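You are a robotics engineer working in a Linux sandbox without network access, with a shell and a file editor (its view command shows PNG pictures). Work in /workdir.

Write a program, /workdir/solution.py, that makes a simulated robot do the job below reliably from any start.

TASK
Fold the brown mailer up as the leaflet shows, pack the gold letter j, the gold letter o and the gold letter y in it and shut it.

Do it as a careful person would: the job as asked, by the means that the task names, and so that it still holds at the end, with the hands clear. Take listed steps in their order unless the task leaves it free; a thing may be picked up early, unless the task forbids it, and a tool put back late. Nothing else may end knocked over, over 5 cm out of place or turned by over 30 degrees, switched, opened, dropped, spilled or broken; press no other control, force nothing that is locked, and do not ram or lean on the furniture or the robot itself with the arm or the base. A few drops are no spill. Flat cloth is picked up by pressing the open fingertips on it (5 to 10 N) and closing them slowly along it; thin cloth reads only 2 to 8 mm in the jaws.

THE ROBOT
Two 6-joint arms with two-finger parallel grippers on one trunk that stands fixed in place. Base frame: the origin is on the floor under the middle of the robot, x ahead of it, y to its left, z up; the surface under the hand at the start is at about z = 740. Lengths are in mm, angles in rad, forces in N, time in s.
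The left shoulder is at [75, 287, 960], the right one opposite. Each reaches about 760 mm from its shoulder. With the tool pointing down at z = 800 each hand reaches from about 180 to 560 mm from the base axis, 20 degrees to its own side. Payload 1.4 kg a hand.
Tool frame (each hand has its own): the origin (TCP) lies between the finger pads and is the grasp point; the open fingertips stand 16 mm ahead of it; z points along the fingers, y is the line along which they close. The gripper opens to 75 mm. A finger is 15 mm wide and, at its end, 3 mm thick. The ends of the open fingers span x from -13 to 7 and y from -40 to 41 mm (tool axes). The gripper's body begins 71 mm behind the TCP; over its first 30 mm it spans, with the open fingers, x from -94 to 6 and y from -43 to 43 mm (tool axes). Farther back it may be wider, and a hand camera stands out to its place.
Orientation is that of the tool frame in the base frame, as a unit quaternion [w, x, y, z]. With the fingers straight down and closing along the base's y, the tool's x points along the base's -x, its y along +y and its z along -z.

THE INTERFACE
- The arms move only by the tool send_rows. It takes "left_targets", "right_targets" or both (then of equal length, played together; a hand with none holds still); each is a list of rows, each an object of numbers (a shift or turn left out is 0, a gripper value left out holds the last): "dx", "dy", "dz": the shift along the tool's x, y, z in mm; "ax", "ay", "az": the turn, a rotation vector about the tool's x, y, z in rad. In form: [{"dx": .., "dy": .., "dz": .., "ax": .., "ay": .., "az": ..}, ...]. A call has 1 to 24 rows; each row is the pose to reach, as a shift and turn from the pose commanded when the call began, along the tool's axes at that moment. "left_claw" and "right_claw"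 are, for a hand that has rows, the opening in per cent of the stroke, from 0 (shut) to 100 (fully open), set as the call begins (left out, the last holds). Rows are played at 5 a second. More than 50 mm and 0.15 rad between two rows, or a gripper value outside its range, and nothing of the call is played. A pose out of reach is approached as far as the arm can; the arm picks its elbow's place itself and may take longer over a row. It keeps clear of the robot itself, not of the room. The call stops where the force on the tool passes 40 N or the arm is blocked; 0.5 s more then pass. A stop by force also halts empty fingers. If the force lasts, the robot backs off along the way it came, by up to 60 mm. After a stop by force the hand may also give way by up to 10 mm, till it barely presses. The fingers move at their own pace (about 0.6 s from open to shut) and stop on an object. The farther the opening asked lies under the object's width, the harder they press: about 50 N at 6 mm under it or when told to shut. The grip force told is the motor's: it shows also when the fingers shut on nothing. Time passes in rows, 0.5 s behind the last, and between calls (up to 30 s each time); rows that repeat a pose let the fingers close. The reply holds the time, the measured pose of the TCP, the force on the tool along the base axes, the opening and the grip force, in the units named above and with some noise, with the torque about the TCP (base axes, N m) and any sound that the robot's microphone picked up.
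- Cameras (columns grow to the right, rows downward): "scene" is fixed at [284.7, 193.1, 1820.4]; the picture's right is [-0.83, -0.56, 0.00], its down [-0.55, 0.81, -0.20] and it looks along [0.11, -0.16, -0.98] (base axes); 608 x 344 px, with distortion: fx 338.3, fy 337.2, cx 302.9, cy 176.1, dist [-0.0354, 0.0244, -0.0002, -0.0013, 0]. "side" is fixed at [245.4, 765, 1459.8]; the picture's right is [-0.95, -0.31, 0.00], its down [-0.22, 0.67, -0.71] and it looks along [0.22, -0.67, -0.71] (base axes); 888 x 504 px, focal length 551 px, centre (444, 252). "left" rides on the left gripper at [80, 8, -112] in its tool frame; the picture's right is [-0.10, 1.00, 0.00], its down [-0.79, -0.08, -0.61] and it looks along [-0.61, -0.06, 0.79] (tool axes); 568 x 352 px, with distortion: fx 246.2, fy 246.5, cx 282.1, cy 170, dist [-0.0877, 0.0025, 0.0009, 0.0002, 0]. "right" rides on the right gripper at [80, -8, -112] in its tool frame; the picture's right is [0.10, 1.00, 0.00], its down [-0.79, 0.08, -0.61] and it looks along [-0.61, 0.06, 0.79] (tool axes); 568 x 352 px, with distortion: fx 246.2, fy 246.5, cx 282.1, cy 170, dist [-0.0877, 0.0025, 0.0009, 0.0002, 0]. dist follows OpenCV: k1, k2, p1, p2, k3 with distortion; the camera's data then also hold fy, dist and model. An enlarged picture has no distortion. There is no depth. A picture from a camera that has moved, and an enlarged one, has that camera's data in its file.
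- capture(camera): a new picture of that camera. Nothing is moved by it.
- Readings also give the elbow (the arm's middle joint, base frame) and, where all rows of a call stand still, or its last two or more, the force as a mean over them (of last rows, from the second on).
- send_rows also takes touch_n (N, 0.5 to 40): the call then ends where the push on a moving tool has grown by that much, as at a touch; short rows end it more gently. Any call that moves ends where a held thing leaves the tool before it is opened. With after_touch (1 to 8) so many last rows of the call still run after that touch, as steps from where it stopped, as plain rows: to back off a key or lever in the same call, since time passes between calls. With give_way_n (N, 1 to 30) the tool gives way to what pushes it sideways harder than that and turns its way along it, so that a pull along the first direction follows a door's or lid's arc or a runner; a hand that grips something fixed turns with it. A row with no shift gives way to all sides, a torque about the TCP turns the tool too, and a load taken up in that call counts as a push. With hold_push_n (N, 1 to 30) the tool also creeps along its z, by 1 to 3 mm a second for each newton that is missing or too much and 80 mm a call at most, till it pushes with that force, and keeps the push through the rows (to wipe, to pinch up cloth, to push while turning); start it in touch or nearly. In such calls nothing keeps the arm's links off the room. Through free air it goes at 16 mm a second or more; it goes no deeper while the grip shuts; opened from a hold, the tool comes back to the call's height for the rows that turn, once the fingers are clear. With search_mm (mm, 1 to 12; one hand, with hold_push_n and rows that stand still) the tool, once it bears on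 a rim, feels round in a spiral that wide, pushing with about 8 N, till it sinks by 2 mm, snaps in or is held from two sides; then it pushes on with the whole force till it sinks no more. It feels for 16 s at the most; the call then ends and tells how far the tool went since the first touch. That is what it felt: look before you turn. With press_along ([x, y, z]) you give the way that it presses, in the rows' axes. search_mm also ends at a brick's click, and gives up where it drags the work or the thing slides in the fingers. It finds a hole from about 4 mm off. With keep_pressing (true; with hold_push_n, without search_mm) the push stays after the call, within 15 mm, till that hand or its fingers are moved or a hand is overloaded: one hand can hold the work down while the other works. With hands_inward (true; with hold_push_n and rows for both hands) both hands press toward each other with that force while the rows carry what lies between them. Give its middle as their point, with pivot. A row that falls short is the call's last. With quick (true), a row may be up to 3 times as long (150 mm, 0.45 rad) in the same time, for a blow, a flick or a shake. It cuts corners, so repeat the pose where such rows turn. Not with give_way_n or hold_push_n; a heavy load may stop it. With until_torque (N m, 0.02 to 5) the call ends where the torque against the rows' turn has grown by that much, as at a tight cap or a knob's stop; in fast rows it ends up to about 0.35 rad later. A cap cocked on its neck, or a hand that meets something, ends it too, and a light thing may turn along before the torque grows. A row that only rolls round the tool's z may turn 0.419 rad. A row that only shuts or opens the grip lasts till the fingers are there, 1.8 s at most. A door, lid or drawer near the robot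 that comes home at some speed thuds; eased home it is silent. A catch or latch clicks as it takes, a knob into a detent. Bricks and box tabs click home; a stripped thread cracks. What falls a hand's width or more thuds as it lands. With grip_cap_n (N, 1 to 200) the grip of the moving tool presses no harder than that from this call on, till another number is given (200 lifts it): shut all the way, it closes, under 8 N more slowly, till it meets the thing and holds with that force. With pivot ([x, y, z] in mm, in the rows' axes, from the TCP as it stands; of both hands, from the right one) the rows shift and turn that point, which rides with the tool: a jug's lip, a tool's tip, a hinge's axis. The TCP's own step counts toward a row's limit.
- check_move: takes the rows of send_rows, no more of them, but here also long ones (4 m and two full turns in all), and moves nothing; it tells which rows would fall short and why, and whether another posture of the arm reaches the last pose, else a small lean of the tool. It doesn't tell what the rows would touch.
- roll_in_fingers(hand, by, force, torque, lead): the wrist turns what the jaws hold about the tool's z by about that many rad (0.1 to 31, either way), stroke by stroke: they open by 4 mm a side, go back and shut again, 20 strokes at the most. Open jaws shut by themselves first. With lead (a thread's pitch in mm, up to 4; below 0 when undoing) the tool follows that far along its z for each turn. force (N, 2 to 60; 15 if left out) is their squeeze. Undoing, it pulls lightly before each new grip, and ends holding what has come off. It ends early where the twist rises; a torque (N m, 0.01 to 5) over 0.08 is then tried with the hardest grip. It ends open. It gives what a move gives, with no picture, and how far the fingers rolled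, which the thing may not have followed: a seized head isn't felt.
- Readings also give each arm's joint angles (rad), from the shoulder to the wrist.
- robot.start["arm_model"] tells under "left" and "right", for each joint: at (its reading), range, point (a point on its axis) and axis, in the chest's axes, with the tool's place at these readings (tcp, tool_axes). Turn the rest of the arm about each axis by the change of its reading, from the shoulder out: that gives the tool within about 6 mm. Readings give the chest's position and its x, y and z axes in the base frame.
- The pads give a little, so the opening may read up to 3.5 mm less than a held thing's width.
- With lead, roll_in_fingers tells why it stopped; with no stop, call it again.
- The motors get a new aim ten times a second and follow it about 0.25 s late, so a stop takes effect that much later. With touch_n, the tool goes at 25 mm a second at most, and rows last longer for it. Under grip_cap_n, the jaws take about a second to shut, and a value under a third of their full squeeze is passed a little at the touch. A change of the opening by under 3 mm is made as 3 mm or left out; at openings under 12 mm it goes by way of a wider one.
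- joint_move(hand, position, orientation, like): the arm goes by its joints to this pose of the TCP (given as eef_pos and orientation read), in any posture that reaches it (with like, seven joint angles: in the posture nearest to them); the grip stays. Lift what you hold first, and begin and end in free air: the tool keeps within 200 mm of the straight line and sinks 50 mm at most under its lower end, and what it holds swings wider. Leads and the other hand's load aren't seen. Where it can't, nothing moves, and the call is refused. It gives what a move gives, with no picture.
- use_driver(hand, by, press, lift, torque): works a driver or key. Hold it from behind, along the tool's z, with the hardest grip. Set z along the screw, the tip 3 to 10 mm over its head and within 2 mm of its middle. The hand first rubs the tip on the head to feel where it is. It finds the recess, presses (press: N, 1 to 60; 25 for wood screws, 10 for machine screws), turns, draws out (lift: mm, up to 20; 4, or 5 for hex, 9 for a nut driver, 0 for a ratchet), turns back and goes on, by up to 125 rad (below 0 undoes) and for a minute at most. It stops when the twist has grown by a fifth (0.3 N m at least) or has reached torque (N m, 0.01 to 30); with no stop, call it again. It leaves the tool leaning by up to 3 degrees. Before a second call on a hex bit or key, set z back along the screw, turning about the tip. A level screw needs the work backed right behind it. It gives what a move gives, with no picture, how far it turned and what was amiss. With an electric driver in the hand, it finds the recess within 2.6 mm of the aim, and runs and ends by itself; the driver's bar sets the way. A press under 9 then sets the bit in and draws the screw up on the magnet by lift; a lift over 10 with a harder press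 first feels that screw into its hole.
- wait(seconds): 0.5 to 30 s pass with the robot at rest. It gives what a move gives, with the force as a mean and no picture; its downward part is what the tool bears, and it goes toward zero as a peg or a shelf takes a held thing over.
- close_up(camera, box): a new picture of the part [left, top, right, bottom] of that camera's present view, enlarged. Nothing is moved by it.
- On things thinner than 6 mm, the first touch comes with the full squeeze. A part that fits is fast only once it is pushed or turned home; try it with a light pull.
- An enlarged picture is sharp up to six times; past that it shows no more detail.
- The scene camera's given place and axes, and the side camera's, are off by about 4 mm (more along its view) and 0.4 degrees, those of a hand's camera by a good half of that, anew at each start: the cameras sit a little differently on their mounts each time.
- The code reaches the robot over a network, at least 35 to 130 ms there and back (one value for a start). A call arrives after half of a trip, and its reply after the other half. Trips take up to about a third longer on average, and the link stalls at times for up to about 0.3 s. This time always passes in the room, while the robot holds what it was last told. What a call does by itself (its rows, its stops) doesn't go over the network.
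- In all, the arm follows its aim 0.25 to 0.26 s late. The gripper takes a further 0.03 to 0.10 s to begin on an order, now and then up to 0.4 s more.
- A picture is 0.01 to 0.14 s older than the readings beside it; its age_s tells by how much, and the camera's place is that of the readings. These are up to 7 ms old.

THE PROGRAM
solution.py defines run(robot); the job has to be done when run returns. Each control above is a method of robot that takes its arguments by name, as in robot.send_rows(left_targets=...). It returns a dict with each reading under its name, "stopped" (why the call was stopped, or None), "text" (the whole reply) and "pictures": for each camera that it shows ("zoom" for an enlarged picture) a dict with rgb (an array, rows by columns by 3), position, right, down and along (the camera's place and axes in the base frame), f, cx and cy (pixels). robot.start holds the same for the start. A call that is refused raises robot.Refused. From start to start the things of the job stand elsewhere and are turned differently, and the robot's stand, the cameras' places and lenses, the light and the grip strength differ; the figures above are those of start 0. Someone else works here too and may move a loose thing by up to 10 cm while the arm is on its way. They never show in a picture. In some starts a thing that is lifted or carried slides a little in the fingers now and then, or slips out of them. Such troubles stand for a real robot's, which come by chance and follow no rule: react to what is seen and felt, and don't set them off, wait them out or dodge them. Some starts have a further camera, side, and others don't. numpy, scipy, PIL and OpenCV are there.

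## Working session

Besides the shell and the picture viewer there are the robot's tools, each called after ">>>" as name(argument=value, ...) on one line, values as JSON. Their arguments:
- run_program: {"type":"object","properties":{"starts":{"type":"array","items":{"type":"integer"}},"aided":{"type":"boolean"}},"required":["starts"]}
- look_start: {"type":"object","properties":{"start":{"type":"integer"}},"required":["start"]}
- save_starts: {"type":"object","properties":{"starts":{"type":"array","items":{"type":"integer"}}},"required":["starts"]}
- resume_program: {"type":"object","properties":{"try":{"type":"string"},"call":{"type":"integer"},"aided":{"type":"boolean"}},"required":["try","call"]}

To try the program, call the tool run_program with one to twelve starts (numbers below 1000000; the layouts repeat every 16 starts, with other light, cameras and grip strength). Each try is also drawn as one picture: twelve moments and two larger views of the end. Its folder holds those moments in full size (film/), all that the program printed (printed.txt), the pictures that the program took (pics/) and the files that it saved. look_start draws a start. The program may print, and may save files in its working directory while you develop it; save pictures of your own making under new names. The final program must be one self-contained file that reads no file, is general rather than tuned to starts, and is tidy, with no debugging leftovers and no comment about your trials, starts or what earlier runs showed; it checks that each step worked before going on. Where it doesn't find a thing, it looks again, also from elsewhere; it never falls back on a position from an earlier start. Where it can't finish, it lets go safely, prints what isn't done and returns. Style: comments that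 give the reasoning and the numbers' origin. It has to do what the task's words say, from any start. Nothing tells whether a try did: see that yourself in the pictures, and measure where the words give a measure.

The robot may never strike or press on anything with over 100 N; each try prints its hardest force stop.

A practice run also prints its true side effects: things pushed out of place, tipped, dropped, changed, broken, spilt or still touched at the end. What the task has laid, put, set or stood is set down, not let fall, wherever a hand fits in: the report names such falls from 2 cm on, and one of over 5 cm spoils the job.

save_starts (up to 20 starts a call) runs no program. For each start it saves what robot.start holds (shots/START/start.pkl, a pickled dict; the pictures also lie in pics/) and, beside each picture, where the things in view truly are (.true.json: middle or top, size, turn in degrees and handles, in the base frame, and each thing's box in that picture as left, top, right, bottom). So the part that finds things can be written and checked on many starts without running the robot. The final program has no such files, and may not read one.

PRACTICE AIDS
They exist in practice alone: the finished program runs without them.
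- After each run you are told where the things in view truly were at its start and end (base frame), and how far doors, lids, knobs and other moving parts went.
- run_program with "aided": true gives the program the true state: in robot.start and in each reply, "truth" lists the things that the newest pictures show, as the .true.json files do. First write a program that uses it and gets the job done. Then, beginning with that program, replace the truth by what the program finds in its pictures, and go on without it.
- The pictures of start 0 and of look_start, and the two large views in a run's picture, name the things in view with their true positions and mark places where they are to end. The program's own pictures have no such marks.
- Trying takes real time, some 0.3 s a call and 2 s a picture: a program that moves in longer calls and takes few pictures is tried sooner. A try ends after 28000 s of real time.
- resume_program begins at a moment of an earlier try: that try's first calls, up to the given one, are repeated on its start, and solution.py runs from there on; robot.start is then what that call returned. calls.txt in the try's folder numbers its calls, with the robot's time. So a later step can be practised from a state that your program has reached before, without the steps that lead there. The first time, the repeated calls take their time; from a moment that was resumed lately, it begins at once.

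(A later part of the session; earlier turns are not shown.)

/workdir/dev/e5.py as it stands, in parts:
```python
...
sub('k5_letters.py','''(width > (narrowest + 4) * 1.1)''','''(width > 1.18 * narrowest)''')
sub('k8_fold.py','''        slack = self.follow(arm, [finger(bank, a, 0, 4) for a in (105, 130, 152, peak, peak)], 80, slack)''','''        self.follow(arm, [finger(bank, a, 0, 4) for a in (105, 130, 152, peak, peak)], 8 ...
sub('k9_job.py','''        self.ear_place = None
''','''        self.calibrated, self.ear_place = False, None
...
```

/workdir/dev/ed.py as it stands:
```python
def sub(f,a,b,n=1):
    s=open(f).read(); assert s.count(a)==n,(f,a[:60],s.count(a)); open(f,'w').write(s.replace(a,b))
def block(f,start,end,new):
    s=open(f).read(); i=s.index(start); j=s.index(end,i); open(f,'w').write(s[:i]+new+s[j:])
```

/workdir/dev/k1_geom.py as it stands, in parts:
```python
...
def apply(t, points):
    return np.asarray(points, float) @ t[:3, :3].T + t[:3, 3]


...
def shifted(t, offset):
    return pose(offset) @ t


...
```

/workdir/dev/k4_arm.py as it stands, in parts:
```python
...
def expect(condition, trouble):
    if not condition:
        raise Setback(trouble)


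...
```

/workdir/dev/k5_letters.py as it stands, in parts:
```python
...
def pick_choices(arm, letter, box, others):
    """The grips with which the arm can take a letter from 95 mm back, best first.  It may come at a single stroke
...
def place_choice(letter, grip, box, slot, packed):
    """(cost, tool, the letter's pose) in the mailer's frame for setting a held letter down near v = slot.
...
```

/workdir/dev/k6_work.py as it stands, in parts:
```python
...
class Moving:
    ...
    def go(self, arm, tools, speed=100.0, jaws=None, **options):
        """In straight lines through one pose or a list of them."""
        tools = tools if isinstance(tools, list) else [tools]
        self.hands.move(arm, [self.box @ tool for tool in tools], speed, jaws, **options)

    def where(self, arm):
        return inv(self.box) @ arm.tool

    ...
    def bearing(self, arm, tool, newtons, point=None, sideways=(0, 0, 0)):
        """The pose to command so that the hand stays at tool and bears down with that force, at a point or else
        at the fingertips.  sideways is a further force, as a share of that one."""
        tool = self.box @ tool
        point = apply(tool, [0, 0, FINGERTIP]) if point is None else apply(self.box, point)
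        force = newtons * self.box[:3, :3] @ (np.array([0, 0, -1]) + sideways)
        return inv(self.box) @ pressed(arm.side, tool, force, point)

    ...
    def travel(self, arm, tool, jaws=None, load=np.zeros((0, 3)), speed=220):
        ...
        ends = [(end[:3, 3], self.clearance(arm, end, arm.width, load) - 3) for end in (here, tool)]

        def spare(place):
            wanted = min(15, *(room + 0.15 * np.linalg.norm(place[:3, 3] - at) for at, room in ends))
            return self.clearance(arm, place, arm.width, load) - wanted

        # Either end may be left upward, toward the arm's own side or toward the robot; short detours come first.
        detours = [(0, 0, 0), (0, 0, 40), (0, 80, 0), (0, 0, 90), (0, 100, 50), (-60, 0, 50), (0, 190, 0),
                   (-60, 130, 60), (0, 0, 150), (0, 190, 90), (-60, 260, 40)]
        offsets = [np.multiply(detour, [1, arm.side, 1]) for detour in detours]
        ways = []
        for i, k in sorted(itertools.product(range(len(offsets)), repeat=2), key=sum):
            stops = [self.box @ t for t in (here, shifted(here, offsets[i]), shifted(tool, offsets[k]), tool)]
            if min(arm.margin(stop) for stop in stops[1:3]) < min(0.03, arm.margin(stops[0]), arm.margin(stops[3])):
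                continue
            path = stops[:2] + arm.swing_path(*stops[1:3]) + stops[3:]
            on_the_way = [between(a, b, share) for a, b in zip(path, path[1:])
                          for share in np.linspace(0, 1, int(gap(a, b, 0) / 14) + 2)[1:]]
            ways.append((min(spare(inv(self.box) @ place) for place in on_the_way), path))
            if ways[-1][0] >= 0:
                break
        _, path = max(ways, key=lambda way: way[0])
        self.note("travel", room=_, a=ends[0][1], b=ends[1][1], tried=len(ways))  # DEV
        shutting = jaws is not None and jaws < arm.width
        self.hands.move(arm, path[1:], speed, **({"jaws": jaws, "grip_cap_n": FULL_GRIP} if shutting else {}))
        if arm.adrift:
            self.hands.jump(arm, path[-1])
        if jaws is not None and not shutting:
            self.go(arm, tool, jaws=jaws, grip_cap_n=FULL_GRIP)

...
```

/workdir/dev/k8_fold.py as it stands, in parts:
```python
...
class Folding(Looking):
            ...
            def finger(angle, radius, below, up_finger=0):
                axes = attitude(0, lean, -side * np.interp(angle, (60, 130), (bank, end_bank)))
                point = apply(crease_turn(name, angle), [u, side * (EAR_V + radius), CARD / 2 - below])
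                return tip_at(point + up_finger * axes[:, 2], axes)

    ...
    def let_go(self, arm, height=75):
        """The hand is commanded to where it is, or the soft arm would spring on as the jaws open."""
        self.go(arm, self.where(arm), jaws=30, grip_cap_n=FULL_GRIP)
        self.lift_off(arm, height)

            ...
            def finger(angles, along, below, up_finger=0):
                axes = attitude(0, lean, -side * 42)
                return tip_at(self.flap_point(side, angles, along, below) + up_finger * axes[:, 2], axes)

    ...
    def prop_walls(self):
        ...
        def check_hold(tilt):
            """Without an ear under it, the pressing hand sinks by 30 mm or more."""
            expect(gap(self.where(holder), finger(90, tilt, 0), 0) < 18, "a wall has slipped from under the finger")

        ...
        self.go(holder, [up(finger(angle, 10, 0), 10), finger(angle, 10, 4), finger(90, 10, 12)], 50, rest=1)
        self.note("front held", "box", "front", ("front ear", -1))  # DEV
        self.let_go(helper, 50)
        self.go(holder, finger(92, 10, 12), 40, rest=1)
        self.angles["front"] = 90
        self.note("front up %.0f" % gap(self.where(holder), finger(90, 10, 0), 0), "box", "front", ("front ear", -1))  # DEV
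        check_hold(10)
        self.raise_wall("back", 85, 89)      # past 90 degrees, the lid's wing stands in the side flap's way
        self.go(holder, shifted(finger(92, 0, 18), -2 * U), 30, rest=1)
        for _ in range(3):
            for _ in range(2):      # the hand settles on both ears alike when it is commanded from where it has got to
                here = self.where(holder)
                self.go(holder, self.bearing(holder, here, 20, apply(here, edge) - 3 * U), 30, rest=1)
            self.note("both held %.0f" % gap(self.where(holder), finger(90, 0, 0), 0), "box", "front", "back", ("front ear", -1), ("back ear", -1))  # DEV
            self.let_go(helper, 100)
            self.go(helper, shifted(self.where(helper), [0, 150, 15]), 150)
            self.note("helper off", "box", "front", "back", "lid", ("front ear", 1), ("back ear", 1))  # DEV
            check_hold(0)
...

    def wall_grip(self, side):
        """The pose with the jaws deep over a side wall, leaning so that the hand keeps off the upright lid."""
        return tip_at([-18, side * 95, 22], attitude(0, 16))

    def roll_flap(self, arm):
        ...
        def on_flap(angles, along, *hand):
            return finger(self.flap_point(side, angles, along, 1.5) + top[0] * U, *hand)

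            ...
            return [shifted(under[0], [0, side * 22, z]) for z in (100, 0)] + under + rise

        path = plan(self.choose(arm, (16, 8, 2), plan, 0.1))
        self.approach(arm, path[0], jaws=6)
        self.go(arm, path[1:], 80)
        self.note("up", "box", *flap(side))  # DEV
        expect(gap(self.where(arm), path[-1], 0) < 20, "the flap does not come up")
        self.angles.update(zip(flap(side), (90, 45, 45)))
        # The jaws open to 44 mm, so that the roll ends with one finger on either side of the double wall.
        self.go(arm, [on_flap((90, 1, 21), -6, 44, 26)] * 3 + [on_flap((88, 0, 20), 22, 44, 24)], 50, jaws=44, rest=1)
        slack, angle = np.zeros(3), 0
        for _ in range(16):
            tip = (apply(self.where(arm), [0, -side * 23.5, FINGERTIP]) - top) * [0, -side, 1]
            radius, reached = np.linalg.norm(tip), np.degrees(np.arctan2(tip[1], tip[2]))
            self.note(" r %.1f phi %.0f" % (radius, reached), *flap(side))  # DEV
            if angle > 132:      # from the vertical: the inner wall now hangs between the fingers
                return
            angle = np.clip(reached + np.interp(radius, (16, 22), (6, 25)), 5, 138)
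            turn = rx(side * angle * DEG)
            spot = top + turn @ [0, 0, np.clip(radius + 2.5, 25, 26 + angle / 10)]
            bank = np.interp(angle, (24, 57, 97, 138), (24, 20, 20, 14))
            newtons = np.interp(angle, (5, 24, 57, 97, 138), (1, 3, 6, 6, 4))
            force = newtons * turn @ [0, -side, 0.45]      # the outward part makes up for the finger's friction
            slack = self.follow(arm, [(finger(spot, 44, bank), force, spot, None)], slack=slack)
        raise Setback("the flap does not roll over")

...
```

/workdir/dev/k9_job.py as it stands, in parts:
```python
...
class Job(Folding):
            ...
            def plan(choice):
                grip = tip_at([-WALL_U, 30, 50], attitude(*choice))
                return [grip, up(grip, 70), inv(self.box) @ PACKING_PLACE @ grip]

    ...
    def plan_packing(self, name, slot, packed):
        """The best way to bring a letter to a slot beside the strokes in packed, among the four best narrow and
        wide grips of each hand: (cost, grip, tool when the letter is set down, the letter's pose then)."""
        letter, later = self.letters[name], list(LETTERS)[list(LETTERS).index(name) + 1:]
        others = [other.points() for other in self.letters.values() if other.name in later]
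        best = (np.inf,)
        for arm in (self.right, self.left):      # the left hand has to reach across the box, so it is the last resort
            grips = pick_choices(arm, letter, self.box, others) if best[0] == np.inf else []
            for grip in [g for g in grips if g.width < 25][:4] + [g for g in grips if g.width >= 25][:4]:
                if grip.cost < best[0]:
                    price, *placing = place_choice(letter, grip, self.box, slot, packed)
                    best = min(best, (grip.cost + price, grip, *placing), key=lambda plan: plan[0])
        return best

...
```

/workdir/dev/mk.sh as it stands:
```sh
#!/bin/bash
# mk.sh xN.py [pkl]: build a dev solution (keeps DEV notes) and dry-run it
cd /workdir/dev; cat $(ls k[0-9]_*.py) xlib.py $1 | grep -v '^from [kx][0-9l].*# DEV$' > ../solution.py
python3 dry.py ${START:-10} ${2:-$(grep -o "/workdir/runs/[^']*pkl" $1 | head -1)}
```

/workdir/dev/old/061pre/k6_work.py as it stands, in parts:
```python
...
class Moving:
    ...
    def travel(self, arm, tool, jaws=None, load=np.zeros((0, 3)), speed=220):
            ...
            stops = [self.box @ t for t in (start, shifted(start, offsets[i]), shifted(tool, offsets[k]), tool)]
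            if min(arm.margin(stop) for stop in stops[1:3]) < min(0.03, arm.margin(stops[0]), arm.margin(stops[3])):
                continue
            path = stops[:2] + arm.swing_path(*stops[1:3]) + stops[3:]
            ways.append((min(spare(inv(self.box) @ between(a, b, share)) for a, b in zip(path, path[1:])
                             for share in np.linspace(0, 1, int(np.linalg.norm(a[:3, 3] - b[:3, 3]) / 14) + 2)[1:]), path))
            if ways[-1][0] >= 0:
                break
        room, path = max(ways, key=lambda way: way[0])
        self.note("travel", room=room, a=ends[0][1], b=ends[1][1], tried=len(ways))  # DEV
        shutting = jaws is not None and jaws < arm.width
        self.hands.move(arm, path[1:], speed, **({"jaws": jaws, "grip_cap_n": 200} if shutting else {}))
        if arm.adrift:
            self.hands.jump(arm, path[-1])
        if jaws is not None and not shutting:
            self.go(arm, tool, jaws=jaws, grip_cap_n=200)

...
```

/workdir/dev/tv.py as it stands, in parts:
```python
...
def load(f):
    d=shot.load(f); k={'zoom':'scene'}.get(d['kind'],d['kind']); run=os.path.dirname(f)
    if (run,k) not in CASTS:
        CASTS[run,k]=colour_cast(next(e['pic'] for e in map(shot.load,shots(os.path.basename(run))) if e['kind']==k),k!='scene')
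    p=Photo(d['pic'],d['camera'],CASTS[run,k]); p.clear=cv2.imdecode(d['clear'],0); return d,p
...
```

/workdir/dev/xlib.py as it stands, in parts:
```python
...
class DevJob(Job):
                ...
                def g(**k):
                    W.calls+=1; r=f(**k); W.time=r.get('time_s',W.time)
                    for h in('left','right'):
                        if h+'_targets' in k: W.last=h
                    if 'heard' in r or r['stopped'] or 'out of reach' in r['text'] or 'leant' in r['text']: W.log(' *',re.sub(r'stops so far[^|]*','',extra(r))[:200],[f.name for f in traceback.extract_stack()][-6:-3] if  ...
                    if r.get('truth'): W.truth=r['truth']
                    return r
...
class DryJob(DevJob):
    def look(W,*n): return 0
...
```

```bash
cd /workdir/dev && python3 - <<'EOF'
from ed import *
sub('k9_job.py','''        for arm in (self.right, self.left):      # the left hand has to reach across the box, so it is the last resort
            grips = pick_choices(arm, letter, self.box, others) if best[0] == np.inf else []
            for grip in [g for g in grips if g.width < 25][:4] + [g for g in grips if g.width >= 25][:4]:
                if grip.cost < best[0]:
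                    price, *placing = place_choice(letter, grip, self.box, slot, packed)
                    best = min(best, (grip.cost + price, grip, *placing), key=lambda plan: plan[0])
''','''        for arm, extra in ((self.right, 0), (self.left, 25)):      # the left arm has to reach past the upright lid
            grips = pick_choices(arm, letter, self.box, others) if extra < best[0] else []
            for grip in [g for g in grips if g.width < 25][:4] + [g for g in grips if g.width >= 25][:4]:
                if extra + grip.cost < best[0]:
                    price, *placing = place_choice(letter, grip, self.box, slot, packed)
                    best = min(best, (extra + grip.cost + price, grip, *placing), key=lambda plan: plan[0])
''')
sub('k6_work.py','''                   (-60, 130, 60), (0, 0, 150), (0, 190, 90), (-60, 260, 40)]
''','''                   (-60, 130, 60), (0, 0, 150), (0, 190, 90), (-60, 260, 40), (-140, 0, 70)]
''')
sub('k6_work.py','''        _, path = max(ways, key=lambda way: way[0])
        self.note("travel", room=_, a=ends[0][1], b=ends[1][1], tried=len(ways))  # DEV
''','''        room, path = max(ways, key=lambda way: way[0])
        self.note("travel", room=room, a=ends[0][1], b=ends[1][1], tried=len(ways))  # DEV
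        expect(room > -12 or not len(load), f"the {arm.hand} hand has no clear way for its load")
''')
block('k8_fold.py','''        self.go(holder, shifted(finger(92, 0, 18), -2 * U), 30, rest=1)
''','''    def wall_grip(self, side):''','''        # The front finger must not lose its load.  So the hand is only tilted halfway to level, and then settles on
        # both ears by force: each time it is commanded from where it has got to, it turns by up to 4 degrees.
        self.go(holder, finger(91, 5, 17), 30, rest=1)
        for _ in range(3):
            self.note("settling %.1f" % np.degrees(np.arcsin(self.where(holder)[2, 1])), "front", "back", ("front ear", -1), ("back ear", -1))  # DEV
            here = self.where(holder)
            self.go(holder, self.bearing(holder, here, 20, apply(here, edge) - 4 * U), 30, rest=1)
        self.note("both held %.0f %.1f" % (gap(self.where(holder), finger(90, 0, 0), 0), np.degrees(np.arcsin(self.where(holder)[2, 1]))), "box", "front", "back", ("front ear", -1), ("back ear", -1))  # DEV
        self.let_go(helper, 100)
        self.go(helper, shifted(self.where(helper), [0, 150, 15]), 150)
        self.note("helper off", "box", "front", "back", "lid", ("front ear", 1), ("back ear", 1))  # DEV
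        check_hold(0)
        self.look("back", "front")
        self.note("  seen %.0f %.0f" % (self.angles["front"], self.angles["back"]))  # DEV
        # At under 80 degrees an ear stands 8 mm higher than the rim that is to cover it.
        expect(min(self.angles["front"], self.angles["back"]) > 80, "a wall has sagged under the finger")

''')
sub('k8_fold.py','''        # The jaws open to 44 mm, so that the roll ends with one finger on either side of the double wall.
        self.go(arm, [on_flap((90, 1, 21), -6, 44, 26)] * 3 + [on_flap((88, 0, 20), 22, 44, 24)], 50, jaws=44, rest=1)
        slack, angle = np.zeros(3), 0
        for _ in range(16):
''','''        # The jaws open to 44 mm, so that the roll ends with one finger on either side of the double wall.  The
        # fingertip slides up over the creases with the wall some degrees off the ears, where it presses only lightly.
        self.go(arm, [on_flap((87, 1, 21), -6, 44, 26)] * 3 + [on_flap((84, 0, 20), 23, 44, 24)], 50, jaws=44, rest=1)
        slack, angle = np.zeros(3), 0
        for _ in range(24):
''')
sub('k8_fold.py','''            angle = np.clip(reached + np.interp(radius, (16, 22), (6, 25)), 5, 138)
            turn = rx(side * angle * DEG)
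            spot = top + turn @ [0, 0, np.clip(radius + 2.5, 25, 26 + angle / 10)]
''','''            if radius < 19:      # too near the creases: ease off, so that the fingertip can slide outward again
                slack = slack * [1, 0, 1]
            angle = np.clip(reached + np.interp(radius, (17, 24), (-15, 25)), -15, 138)
            turn = rx(side * angle * DEG)
            spot = top + turn @ [0, 0, np.clip(radius + 2.5, 27, 28 + angle / 12)]
''')
EOF
sed -n '/def prop_walls/,/def wall_grip/p' k8_fold.py | tail -32; cat x21.py
```

```text
            """Without an ear under it, the pressing hand sinks by 30 mm or more."""
            expect(gap(self.where(holder), finger(90, tilt, 0), 0) < 18, "a wall has slipped from under the finger")

        self.raise_wall("front", 85, 92)
        angle = self.angles["front"]
        self.travel(holder, up(finger(angle, 10, 0), 45), jaws=62)
        self.go(holder, [up(finger(angle, 10, 0), 10), finger(angle, 10, 4), finger(90, 10, 12)], 50, rest=1)
        self.note("front held", "box", "front", ("front ear", -1))  # DEV
        self.let_go(helper, 50)
        self.go(holder, finger(92, 10, 12), 40, rest=1)
        self.angles["front"] = 90
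        self.note("front up %.0f" % gap(self.where(holder), finger(90, 10, 0), 0), "box", "front", ("front ear", -1))  # DEV
        check_hold(10)
        self.raise_wall("back", 85, 89)      # past 90 degrees, the lid's wing stands in the side flap's way
        # The front finger must not lose its load.  So the hand is only tilted halfway to level, and then settles on
        # both ears by force: each time it is commanded from where it has got to, it turns by up to 4 degrees.
        self.go(holder, finger(91, 5, 17), 30, rest=1)
        for _ in range(3):
            self.note("settling %.1f" % np.degrees(np.arcsin(self.where(holder)[2, 1])), "front", "back", ("front ear", -1), ("back ear", -1))  # DEV
            here = self.where(holder)
            self.go(holder, self.bearing(holder, here, 20, apply(here, edge) - 4 * U), 30, rest=1)
        self.note("both held %.0f %.1f" % (gap(self.where(holder), finger(90, 0, 0), 0), np.degrees(np.arcsin(self.where(holder)[2, 1]))), "box", "front", "back", ("front ear", -1), ("back ear", -1))  # DEV
        self.let_go(helper, 100)
        self.go(helper, shifted(self.where(helper), [0, 150, 15]), 150)
        self.note("helper off", "box", "front", "back", "lid", ("front ear", 1), ("back ear", 1))  # DEV
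        check_hold(0)
        self.look("back", "front")
        self.note("  seen %.0f %.0f" % (self.angles["front"], self.angles["back"]))  # DEV
        # At under 80 degrees an ear stands 8 mm higher than the rim that is to cover it.
        expect(min(self.angles["front"], self.angles["back"]) > 80, "a wall has sagged under the finger")

    def wall_grip(self, side):
from xlib import *  # DEV
def run(robot):
    dev_run(robot)
```

```bash
cd /workdir/dev && python3 - <<'EOF'
from ed import *
sub('k8_fold.py','''        expect(min(self.angles["front"], self.angles["back"]) > 80, "a wall has sagged under the finger")
''','''        expect(min(self.angles["front"], self.angles["back"]) > 80, "a wall has sagged under the finger")
        self.angles["front"] = min(self.angles["front"], 89)      # from above, a steeper wall looks just the same
''')
EOF
START=8 ./mk.sh x21.py 2>&1 | grep -v tight | tail -40
```

```text
!! build_left_wall press_rim 1660 l beam -0 call 234 
dry ok, calls 439
left 7 [1.4 1.1 1.5 1.3 1.1 2.9]
right 7 [0.6 0.8 1.4 1.1 0.7 2. ]
DONE 439 439
```

>>> run_program(starts=[200,204,206,208,209,211,212,213,214,215,216,220], aided=true)

```text
start 200: the program ran to its end; ended at 1202 s after 625 calls; force stops 1, the hardest at 40 N; side effects: none; picture: runs/069_start200/film.png
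truly, at the start (base frame, mm): brown mailer middle [385.0, 253.0, 741.0], turned -107.0 degrees; gold letter j middle [399.0, -76.0, 757.0], turned 93.0 degrees; brown mailer inside top [389.0, 252.0, 743.0], turned -107.0 degrees; gold letter o middle [487.0, -72.0, 757.0], turned 93.0 degrees; gold letter y middle [574.0, -67.0, 757.0], turned 93.0 degrees; brown mailer front wall middle [290.0, 281.0, 741.0], turned to 0.0 degrees (shut 90.0, open 0.0); brown mailer back wall middle [480.0, 224.0, 741.0], turned to -0.0 degrees (shut 90.0, open 0.0); brown mailer right outer wall middle [345.0, 123.0, 741.0], turned to 0.0 degrees (shut 90.0, open 0.0); brown mailer right front ear middle [256.0, 164.0, 741.0], turned to -0.0 degrees (shut 90.0, open 0.0); brown mailer right back ear middle [443.0, 107.0, 741.0], turned to 0.0 degrees (shut 90.0, open 0.0); brown mailer right wall top middle [333.0, 84.0, 741.0], turned to 0.0 degrees (shut 90.0, open 0.0); brown mailer left outer wall middle [425.0, 383.0, 741.0], turned to 0.0 degrees (shut 90.0, open 0.0); brown mailer left front ear middle [327.0, 398.0, 741.0], turned to -0.0 degrees (shut 90.0, open 0.0); brown mailer left back ear middle [514.0, 341.0, 741.0], turned to 0.0 degrees (shut 90.0, open 0.0); brown mailer right inner wall middle [322.0, 45.0, 741.0], turned to 0.0 degrees (shut 90.0, open 0.0); brown mailer left wall top middle [437.0, 422.0, 741.0], turned to 0.0 degrees (shut 90.0, open 0.0)
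truly, at the end (base frame, mm): brown mailer middle [373.0, 143.0, 741.0], turned -91.0 degrees; gold letter j middle [357.0, 93.0, 751.0], turned 86.0 degrees; brown mailer inside top [377.0, 143.0, 743.0], turned -91.0 degrees; gold letter o middle [374.0, 191.0, 751.0], turned 77.0 degrees; brown mailer left wall top middle [375.0, 238.0, 817.0], turned to 85.2 degrees (shut 90.0, open 0.0); brown mailer left front ear middle [341.0, 239.0, 778.0], turned to 89.6 degrees (shut 90.0, open 0.0); brown mailer left outer wall middle [375.0, 241.0, 779.0], turned to 89.7 degrees (shut 90.0, open 0.0); brown mailer left inner wall middle [375.0, 234.0, 780.0], turned to 94.3 degrees (shut 90.0, open 0.0); brown mailer left lid wing middle [376.0, 228.0, 786.0], turned to 92.8 degrees (shut 90.0, open 0.0); brown mailer left back ear middle [408.0, 237.0, 777.0], turned to 89.6 degrees (shut 90.0, open 0.0)
truly, parts that move: brown mailer front wall turns from 90 (shut) to 0 (open) degrees: 0 at the start, 0 to 92.2 on the way, 89.3 at the end; brown mailer back wall turns from 90 (shut) to 0 (open) degrees: -0 at the start, -0.1 to 91 on the way, 91 at the end; brown mailer right outer wall turns from 90 (shut) to 0 (open) degrees: 0 at the start, -0.1 to 90.4 on the way, 89.7 at the end; brown mailer right front ear turns from 90 (shut) to 0 (open) degrees: -0 at the start, -0 to 171.3 on the way, 89.6 at the end; brown mailer right back ear turns from 90 (shut) to 0 (open) degrees: 0 at the start, 0 to 171.4 on the way, 89.6 at the end; brown mailer right wall top turns from 90 (shut) to 0 (open) degrees: 0 at the start, -1.8 to 94.3 on the way, 93 at the end; brown mailer left outer wall turns from 90 (shut) to 0 (open) degrees: 0 at the start, -0.1 to 93.3 on the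 way, 89.7 at the end; brown mailer left front ear turns from 90 (shut) to 0 (open) degrees: -0 at the start, -0 to 172 on the way, 89.6 at the end
Setback in packing the letters: the letter y is not in the fingers.
DONE 625 1201.6

start 204: the program ran to its end; ended at 934 s after 528 calls; force stops 2, the hardest at 40 N; side effects: none; picture: runs/069_start204/film.png
truly, at the start (base frame, mm): brown mailer middle [412.0, 170.0, 741.0], turned -68.0 degrees; gold letter j middle [549.0, -147.0, 757.0], turned -92.0 degrees; brown mailer inside top [416.0, 171.0, 743.0], turned -68.0 degrees; gold letter o middle [462.0, -144.0, 757.0], turned -92.0 degrees; gold letter y middle [374.0, -140.0, 757.0], turned -92.0 degrees; brown mailer front wall middle [321.0, 132.0, 741.0], turned to 0.0 degrees (shut 90.0, open 0.0); brown mailer right front ear middle [369.0, 19.0, 741.0], turned to -0.0 degrees (shut 90.0, open 0.0); brown mailer left front ear middle [275.0, 246.0, 741.0], turned to -0.0 degrees (shut 90.0, open 0.0); brown mailer right outer wall middle [464.0, 44.0, 741.0], turned to 0.0 degrees (shut 90.0, open 0.0); brown mailer left outer wall middle [360.0, 296.0, 741.0], turned to 0.0 degrees (shut 90.0, open 0.0); brown mailer right wall top middle [480.0, 6.0, 741.0], turned to 0.0 degrees (shut 90.0, open 0.0); brown mailer back wall middle [504.0, 208.0, 741.0], turned to -0.0 degrees (shut 90.0, open 0.0); brown mailer left wall top middle [345.0, 333.0, 741.0], turned to 0.0 degrees (shut 90.0, open 0.0); brown mailer right inner wall middle [495.0, -31.0, 741.0], turned to 0.0 degrees (shut 90.0, open 0.0); brown mailer right back ear middle [549.0, 94.0, 741.0], turned to 0.0 degrees (shut 90.0, open 0.0); brown mailer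 left back ear middle [456.0, 320.0, 741.0], turned to 0.0 degrees (shut 90.0, open 0.0)
truly, at the end (base frame, mm): brown mailer middle [504.0, 237.0, 741.0], turned -68.0 degrees; gold letter j middle [549.0, -147.0, 757.0], turned -92.0 degrees; brown mailer inside top [507.0, 239.0, 743.0], turned -68.0 degrees; gold letter o middle [462.0, -144.0, 757.0], turned -92.0 degrees; gold letter y middle [374.0, -140.0, 757.0], turned -92.0 degrees; brown mailer left wall top middle [445.0, 383.0, 792.0], turned to 40.1 degrees (shut 90.0, open 0.0); brown mailer left inner wall middle [456.0, 355.0, 816.0], turned to 66.9 degrees (shut 90.0, open 0.0); brown mailer left front ear middle [400.0, 298.0, 786.0], turned to 88.2 degrees (shut 90.0, open 0.0); brown mailer left outer wall middle [456.0, 355.0, 765.0], turned to 38.8 degrees (shut 90.0, open 0.0)
truly, parts that move: brown mailer front wall turns from 90 (shut) to 0 (open) degrees: 0 at the start, -0.1 to 92.2 on the way, 37.6 at the end; brown mailer right front ear turns from 90 (shut) to 0 (open) degrees: -0 at the start, -0 to 171.9 on the way, 71.7 at the end; brown mailer left front ear turns from 90 (shut) to 0 (open) degrees: -0 at the start, -0 to 172 on the way, 88.2 at the end; brown mailer right outer wall turns from 90 (shut) to 0 (open) degrees: 0 at the start, -0.2 to 50.9 on the way, 16.8 at the end; brown mailer left outer wall turns from 90 (shut) to 0 (open) degrees: 0 at the start, -0.1 to 92.5 on the way, 38.8 at the end; brown mailer right wall top turns from 90 (shut) to 0 (open) degrees: 0 at the start, -2.2 to 9.4 on the way, 0.5 at the end; brown mailer back wall turns from 90 (shut) to 0 (open) degrees: -0 at the start, -0.1 to 87.8 on the way, 36.3 at the end; brown mailer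 left wall top turns from 90 (shut) to 0 (open) degrees: 0 at the start, -0.7 to 70.4 on the way, 40.1 at the end
Setback in raising front and back and locking the left wall: the tabs did not click.
Setback in raising front and back and locking the left wall: the mailer has been moved.
Setback in raising front and back and locking the left wall: the mailer has been moved.
Setback in raising front and back and locking the left wall: the mailer has been moved.
Setback in raising front and back and locking the left wall: the mailer has been moved.
STOPPED 528 build_left_wall Unfinished('raising front and back and locking the left wall did not work in five attempts')

start 206: the program ran to its end; ended at 1160 s after 602 calls; force stops 2, the hardest at 40 N; side effects: none; picture: runs/069_start206/film.png
truly, at the start (base frame, mm): brown mailer middle [394.0, 278.0, 741.0], turned -77.0 degrees; gold letter j middle [557.0, -138.0, 757.0], turned 165.0 degrees; brown mailer inside top [398.0, 278.0, 743.0], turned -77.0 degrees; gold letter o middle [580.0, -53.0, 757.0], turned 165.0 degrees; gold letter y middle [602.0, 32.0, 757.0], turned 165.0 degrees; brown mailer front wall middle [297.0, 256.0, 741.0], turned to 0.0 degrees (shut 90.0, open 0.0); brown mailer right front ear middle [325.0, 136.0, 741.0], turned to -0.0 degrees (shut 90.0, open 0.0); brown mailer right outer wall middle [424.0, 145.0, 741.0], turned to 0.0 degrees (shut 90.0, open 0.0); brown mailer left front ear middle [271.0, 376.0, 741.0], turned to -0.0 degrees (shut 90.0, open 0.0); brown mailer right wall top middle [433.0, 105.0, 741.0], turned to 0.0 degrees (shut 90.0, open 0.0); brown mailer back wall middle [490.0, 299.0, 741.0], turned to -0.0 degrees (shut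 90.0, open 0.0); brown mailer left outer wall middle [364.0, 410.0, 741.0], turned to 0.0 degrees (shut 90.0, open 0.0); brown mailer right back ear middle [516.0, 179.0, 741.0], turned to 0.0 degrees (shut 90.0, open 0.0); brown mailer right inner wall middle [441.0, 66.0, 741.0], turned to 0.0 degrees (shut 90.0, open 0.0); brown mailer left wall top middle [355.0, 450.0, 741.0], turned to 0.0 degrees (shut 90.0, open 0.0); brown mailer left back ear middle [462.0, 419.0, 741.0], turned to 0.0 degrees (shut 90.0, open 0.0)
truly, at the end (base frame, mm): brown mailer middle [380.0, 150.0, 741.0], turned -91.0 degrees; gold letter j middle [409.0, 149.0, 751.0], turned 179.0 degrees; brown mailer inside top [384.0, 150.0, 743.0], turned -91.0 degrees; gold letter o middle [367.0, 198.0, 751.0], turned 133.0 degrees; gold letter y middle [378.0, 98.0, 751.0], turned 89.0 degrees; brown mailer left wall top middle [383.0, 246.0, 817.0], turned to 88.0 degrees (shut 90.0, open 0.0); brown mailer left front ear middle [348.0, 246.0, 778.0], turned to 89.6 degrees (shut 90.0, open 0.0); brown mailer left outer wall middle [383.0, 249.0, 779.0], turned to 89.6 degrees (shut 90.0, open 0.0); brown mailer left inner wall middle [383.0, 242.0, 780.0], turned to 91.4 degrees (shut 90.0, open 0.0); brown mailer left lid wing middle [384.0, 236.0, 786.0], turned to 93.5 degrees (shut 90.0, open 0.0); brown mailer left back ear middle [416.0, 245.0, 777.0], turned to 89.6 degrees (shut 90.0, open 0.0)
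truly, parts that move: brown mailer front wall turns from 90 (shut) to 0 (open) degrees: 0 at the start, -0.1 to 92.2 on the way, 89.4 at the end; brown mailer right front ear turns from 90 (shut) to 0 (open) degrees: -0 at the start, -0 to 172 on the way, 89.6 at the end; brown mailer right outer wall turns from 90 (shut) to 0 (open) degrees: 0 at the start, -0.7 to 90.4 on the way, 89.7 at the end; brown mailer left front ear turns from 90 (shut) to 0 (open) degrees: -0 at the start, -0 to 172 on the way, 89.6 at the end; brown mailer right wall top turns from 90 (shut) to 0 (open) degrees: 0 at the start, -3.5 to 94.9 on the way, 93 at the end; brown mailer back wall turns from 90 (shut) to 0 (open) degrees: -0 at the start, -0.1 to 91 on the way, 91 at the end; brown mailer left outer wall turns from 90 (shut) to 0 (open) degrees: 0 at the start, -0.2 to 92.4 on the way, 89.6 at the end; brown mailer right back ear turns from 90 (shut) to 0 (open) degrees: 0 at the start, 0 to 157.9 on the way, 89.6 at the end
DONE 602 1159.5

start 208: the program ran to its end; ended at 1130 s after 610 calls; force stops 2, the hardest at 40 N; side effects: none; picture: runs/069_start208/film.png
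truly, at the start (base frame, mm): brown mailer middle [359.0, 178.0, 741.0], turned -94.0 degrees; gold letter j middle [430.0, -298.0, 757.0], turned -148.0 degrees; brown mailer inside top [363.0, 177.0, 743.0], turned -94.0 degrees; gold letter o middle [384.0, -223.0, 757.0], turned -148.0 degrees; gold letter y middle [338.0, -148.0, 757.0], turned -148.0 degrees; brown mailer front wall middle [260.0, 184.0, 741.0], turned to 0.0 degrees (shut 90.0, open 0.0); brown mailer right front ear middle [253.0, 62.0, 741.0], turned to -0.0 degrees (shut 90.0, open 0.0); brown mailer right outer wall middle [350.0, 42.0, 741.0], turned to 0.0 degrees (shut 90.0, open 0.0); brown mailer right inner wall middle [345.0, -39.0, 741.0], turned to 0.0 degrees (shut 90.0, open 0.0); brown mailer right wall top middle [347.0, 1.0, 741.0], turned to 0.0 degrees (shut 90.0, open 0.0); brown mailer back wall middle [458.0, 171.0, 741.0], turned to -0.0 degrees (shut 90.0, open 0.0); brown mailer right back ear middle [448.0, 49.0, 741.0], turned to 0.0 degrees (shut 90.0, open 0.0); order board middle [384.0, -223.0, 744.0], turned -148.0 degrees; brown mailer left front ear middle [269.0, 306.0, 741.0], turned to -0.0 degrees (shut 90.0, open 0.0); brown mailer left outer wall middle [368.0, 313.0, 741.0], turned to 0.0 degrees (shut 90.0, open 0.0); brown mailer left back ear middle [464.0, 294.0, 741.0], turned to 0.0 degrees (shut 90.0, open 0.0)
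truly, at the end (base frame, mm): brown mailer middle [381.0, 145.0, 741.0], turned -90.0 degrees; gold letter j middle [362.0, 100.0, 751.0], turned 5.0 degrees; brown mailer inside top [385.0, 145.0, 743.0], turned -90.0 degrees; gold letter o middle [377.0, 196.0, 751.0], turned -91.0 degrees; gold letter y middle [392.0, 153.0, 751.0], turned -90.0 degrees; brown mailer left wall top middle [381.0, 240.0, 817.0], turned to 84.3 degrees (shut 90.0, open 0.0); brown mailer left front ear middle [347.0, 240.0, 778.0], turned to 89.6 degrees (shut 90.0, open 0.0); brown mailer left outer wall middle [381.0, 243.0, 779.0], turned to 89.7 degrees (shut 90.0, open 0.0); brown mailer left inner wall middle [381.0, 236.0, 780.0], turned to 95.1 degrees (shut 90.0, open 0.0); brown mailer left lid wing middle [383.0, 230.0, 786.0], turned to 93.3 degrees (shut 90.0, open 0.0); brown mailer left back ear middle [415.0, 240.0, 777.0], turned to 89.6 degrees (shut 90.0, open 0.0)
truly, parts that move: brown mailer front wall turns from 90 (shut) to 0 (open) degrees: 0 at the start, 0 to 92.2 on the way, 89.3 at the end; brown mailer right front ear turns from 90 (shut) to 0 (open) degrees: -0 at the start, -0 to 172 on the way, 89.6 at the end; brown mailer right outer wall turns from 90 (shut) to 0 (open) degrees: 0 at the start, -0.1 to 90.4 on the way, 89.7 at the end; brown mailer right inner wall turns from 90 (shut) to 0 (open) degrees: 0 at the start, 0 to 129.8 on the way, 86 at the end; brown mailer right wall top turns from 90 (shut) to 0 (open) degrees: 0 at the start, -2.5 to 94.9 on the way, 93.5 at the end; brown mailer back wall turns from 90 (shut) to 0 (open) degrees: -0 at the start, -0.1 to 91 on the way, 91 at the end; brown mailer right back ear turns from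 90 (shut) to 0 (open) degrees: 0 at the start, 0 to 171.5 on the way, 89.5 at the end; brown mailer left front ear turns from 90 (shut) to 0 (open) degrees: -0 at the start, -0 to 172 on the way, 89.6 at the end
DONE 610 1130.3

start 209: the program ran to its end; ended at 1232 s after 649 calls; force stops 1, the hardest at 40 N; side effects: none; picture: runs/069_start209/film.png
truly, at the start (base frame, mm): brown mailer middle [452.0, 265.0, 741.0], turned -81.0 degrees; gold letter j middle [440.0, -59.0, 757.0], turned 97.0 degrees; brown mailer inside top [456.0, 266.0, 743.0], turned -81.0 degrees; gold letter o middle [528.0, -49.0, 757.0], turned 97.0 degrees; gold letter y middle [615.0, -38.0, 757.0], turned 97.0 degrees; brown mailer right front ear middle [374.0, 129.0, 741.0], turned to -0.0 degrees (shut 90.0, open 0.0); brown mailer front wall middle [354.0, 250.0, 741.0], turned to 0.0 degrees (shut 90.0, open 0.0); brown mailer right outer wall middle [473.0, 131.0, 741.0], turned to 0.0 degrees (shut 90.0, open 0.0); brown mailer right wall top middle [479.0, 91.0, 741.0], turned to 0.0 degrees (shut 90.0, open 0.0); brown mailer left front ear middle [336.0, 371.0, 741.0], turned to -0.0 degrees (shut 90.0, open 0.0); brown mailer right inner wall middle [486.0, 51.0, 741.0], turned to 0.0 degrees (shut 90.0, open 0.0); brown mailer left outer wall middle [431.0, 400.0, 741.0], turned to 0.0 degrees (shut 90.0, open 0.0); brown mailer right back ear middle [567.0, 159.0, 741.0], turned to 0.0 degrees (shut 90.0, open 0.0); brown mailer back wall middle [550.0, 281.0, 741.0], turned to -0.0 degrees (shut 90.0, open 0.0); brown mailer left wall top middle [424.0, 440.0, 741.0], turned to 0.0 degrees (shut 90.0, open 0.0); order board middle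 [528.0, -49.0, 744.0], turned 97.0 degrees
truly, at the end (base frame, mm): brown mailer middle [369.0, 150.0, 741.0], turned -89.0 degrees; gold letter j middle [393.0, 153.0, 751.0], turned -178.0 degrees; brown mailer inside top [373.0, 151.0, 743.0], turned -89.0 degrees; gold letter o middle [356.0, 195.0, 751.0], turned 82.0 degrees; gold letter y middle [368.0, 95.0, 751.0], turned 91.0 degrees; brown mailer left wall top middle [367.0, 246.0, 817.0], turned to 87.1 degrees (shut 90.0, open 0.0); brown mailer left front ear middle [333.0, 245.0, 778.0], turned to 89.6 degrees (shut 90.0, open 0.0); brown mailer left outer wall middle [367.0, 249.0, 779.0], turned to 89.6 degrees (shut 90.0, open 0.0); brown mailer left inner wall middle [367.0, 242.0, 780.0], turned to 92.3 degrees (shut 90.0, open 0.0); brown mailer left lid wing middle [369.0, 236.0, 786.0], turned to 93.1 degrees (shut 90.0, open 0.0); brown mailer left back ear middle [400.0, 246.0, 777.0], turned to 89.6 degrees (shut 90.0, open 0.0)
truly, parts that move: brown mailer right front ear turns from 90 (shut) to 0 (open) degrees: -0 at the start, -0 to 171.3 on the way, 89.6 at the end; brown mailer front wall turns from 90 (shut) to 0 (open) degrees: 0 at the start, -0.1 to 92.2 on the way, 89.3 at the end; brown mailer right outer wall turns from 90 (shut) to 0 (open) degrees: 0 at the start, -0.1 to 90.4 on the way, 89.7 at the end; brown mailer right wall top turns from 90 (shut) to 0 (open) degrees: 0 at the start, -1.3 to 96.4 on the way, 93.6 at the end; brown mailer left front ear turns from 90 (shut) to 0 (open) degrees: -0 at the start, -0 to 172 on the way, 89.6 at the end; brown mailer right inner wall turns from 90 (shut) to 0 (open) degrees: 0 at the start, 0 to 111.6 on the way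, 85.9 at the end; brown mailer left outer wall turns from 90 (shut) to 0 (open) degrees: 0 at the start, -0.1 to 92.4 on the way, 89.6 at the end; brown mailer right back ear turns from 90 (shut) to 0 (open) degrees: 0 at the start, 0 to 161.4 on the way, 89.6 at the end
DONE 649 1231.7

start 211: the program ran to its end; ended at 1177 s after 623 calls; force stops 1, the hardest at 40 N; side effects: none; picture: runs/069_start211/film.png
truly, at the start (base frame, mm): brown mailer middle [337.0, 221.0, 741.0], turned -90.0 degrees; gold letter j middle [444.0, -96.0, 757.0], turned -35.0 degrees; brown mailer inside top [341.0, 221.0, 743.0], turned -90.0 degrees; gold letter o middle [393.0, -168.0, 757.0], turned -35.0 degrees; gold letter y middle [343.0, -240.0, 757.0], turned -35.0 degrees; order board middle [393.0, -168.0, 744.0], turned -35.0 degrees; brown mailer right inner wall middle [338.0, 4.0, 741.0], turned to 0.0 degrees (shut 90.0, open 0.0); brown mailer front wall middle [239.0, 221.0, 741.0], turned to 0.0 degrees (shut 90.0, open 0.0); brown mailer right front ear middle [240.0, 98.0, 741.0], turned to -0.0 degrees (shut 90.0, open 0.0); brown mailer right wall top middle [338.0, 44.0, 741.0], turned to 0.0 degrees (shut 90.0, open 0.0); brown mailer right outer wall middle [338.0, 85.0, 741.0], turned to 0.0 degrees (shut 90.0, open 0.0); brown mailer back wall middle [437.0, 222.0, 741.0], turned to -0.0 degrees (shut 90.0, open 0.0); brown mailer right back ear middle [436.0, 99.0, 741.0], turned to 0.0 degrees (shut 90.0, open 0.0); brown mailer left front ear middle [239.0, 343.0, 741.0], turned to -0.0 degrees (shut 90.0, open 0.0); brown mailer left outer wall middle [337.0, 357.0, 741.0], turned to 0.0 degrees (shut 90.0,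 open 0.0); brown mailer left back ear middle [435.0, 344.0, 741.0], turned to 0.0 degrees (shut 90.0, open 0.0)
truly, at the end (base frame, mm): brown mailer middle [361.0, 152.0, 741.0], turned -91.0 degrees; gold letter j middle [344.0, 110.0, 751.0], turned 0.0 degrees; brown mailer inside top [365.0, 152.0, 743.0], turned -91.0 degrees; gold letter o middle [359.0, 203.0, 751.0], turned -92.0 degrees; gold letter y middle [382.0, 158.0, 751.0], turned -91.0 degrees; brown mailer left wall top middle [363.0, 247.0, 817.0], turned to 85.4 degrees (shut 90.0, open 0.0); brown mailer left front ear middle [328.0, 248.0, 778.0], turned to 89.6 degrees (shut 90.0, open 0.0); brown mailer left outer wall middle [363.0, 251.0, 779.0], turned to 89.7 degrees (shut 90.0, open 0.0); brown mailer left inner wall middle [363.0, 243.0, 780.0], turned to 94.0 degrees (shut 90.0, open 0.0); brown mailer left lid wing middle [364.0, 238.0, 786.0], turned to 93.0 degrees (shut 90.0, open 0.0); brown mailer left back ear middle [396.0, 247.0, 777.0], turned to 89.6 degrees (shut 90.0, open 0.0)
truly, parts that move: brown mailer right inner wall turns from 90 (shut) to 0 (open) degrees: 0 at the start, 0 to 136 on the way, 86.6 at the end; brown mailer front wall turns from 90 (shut) to 0 (open) degrees: 0 at the start, 0 to 92.2 on the way, 89.3 at the end; brown mailer right front ear turns from 90 (shut) to 0 (open) degrees: -0 at the start, -0 to 171.9 on the way, 89.6 at the end; brown mailer right wall top turns from 90 (shut) to 0 (open) degrees: 0 at the start, -0.5 to 94.3 on the way, 92.9 at the end; brown mailer right outer wall turns from 90 (shut) to 0 (open) degrees: 0 at the start, -0.1 to 90.4 on the way, 89.7 at the end; brown mailer back wall turns from 90 (shut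) to 0 (open) degrees: -0 at the start, -0.2 to 91 on the way, 91 at the end; brown mailer right back ear turns from 90 (shut) to 0 (open) degrees: 0 at the start, 0 to 171.6 on the way, 89.6 at the end; brown mailer left front ear turns from 90 (shut) to 0 (open) degrees: -0 at the start, -0 to 172 on the way, 89.6 at the end
DONE 623 1177.3

start 212: the program ran to its end; ended at 1113 s after 585 calls; force stops 1, the hardest at 40 N; side effects: none; picture: runs/069_start212/film.png
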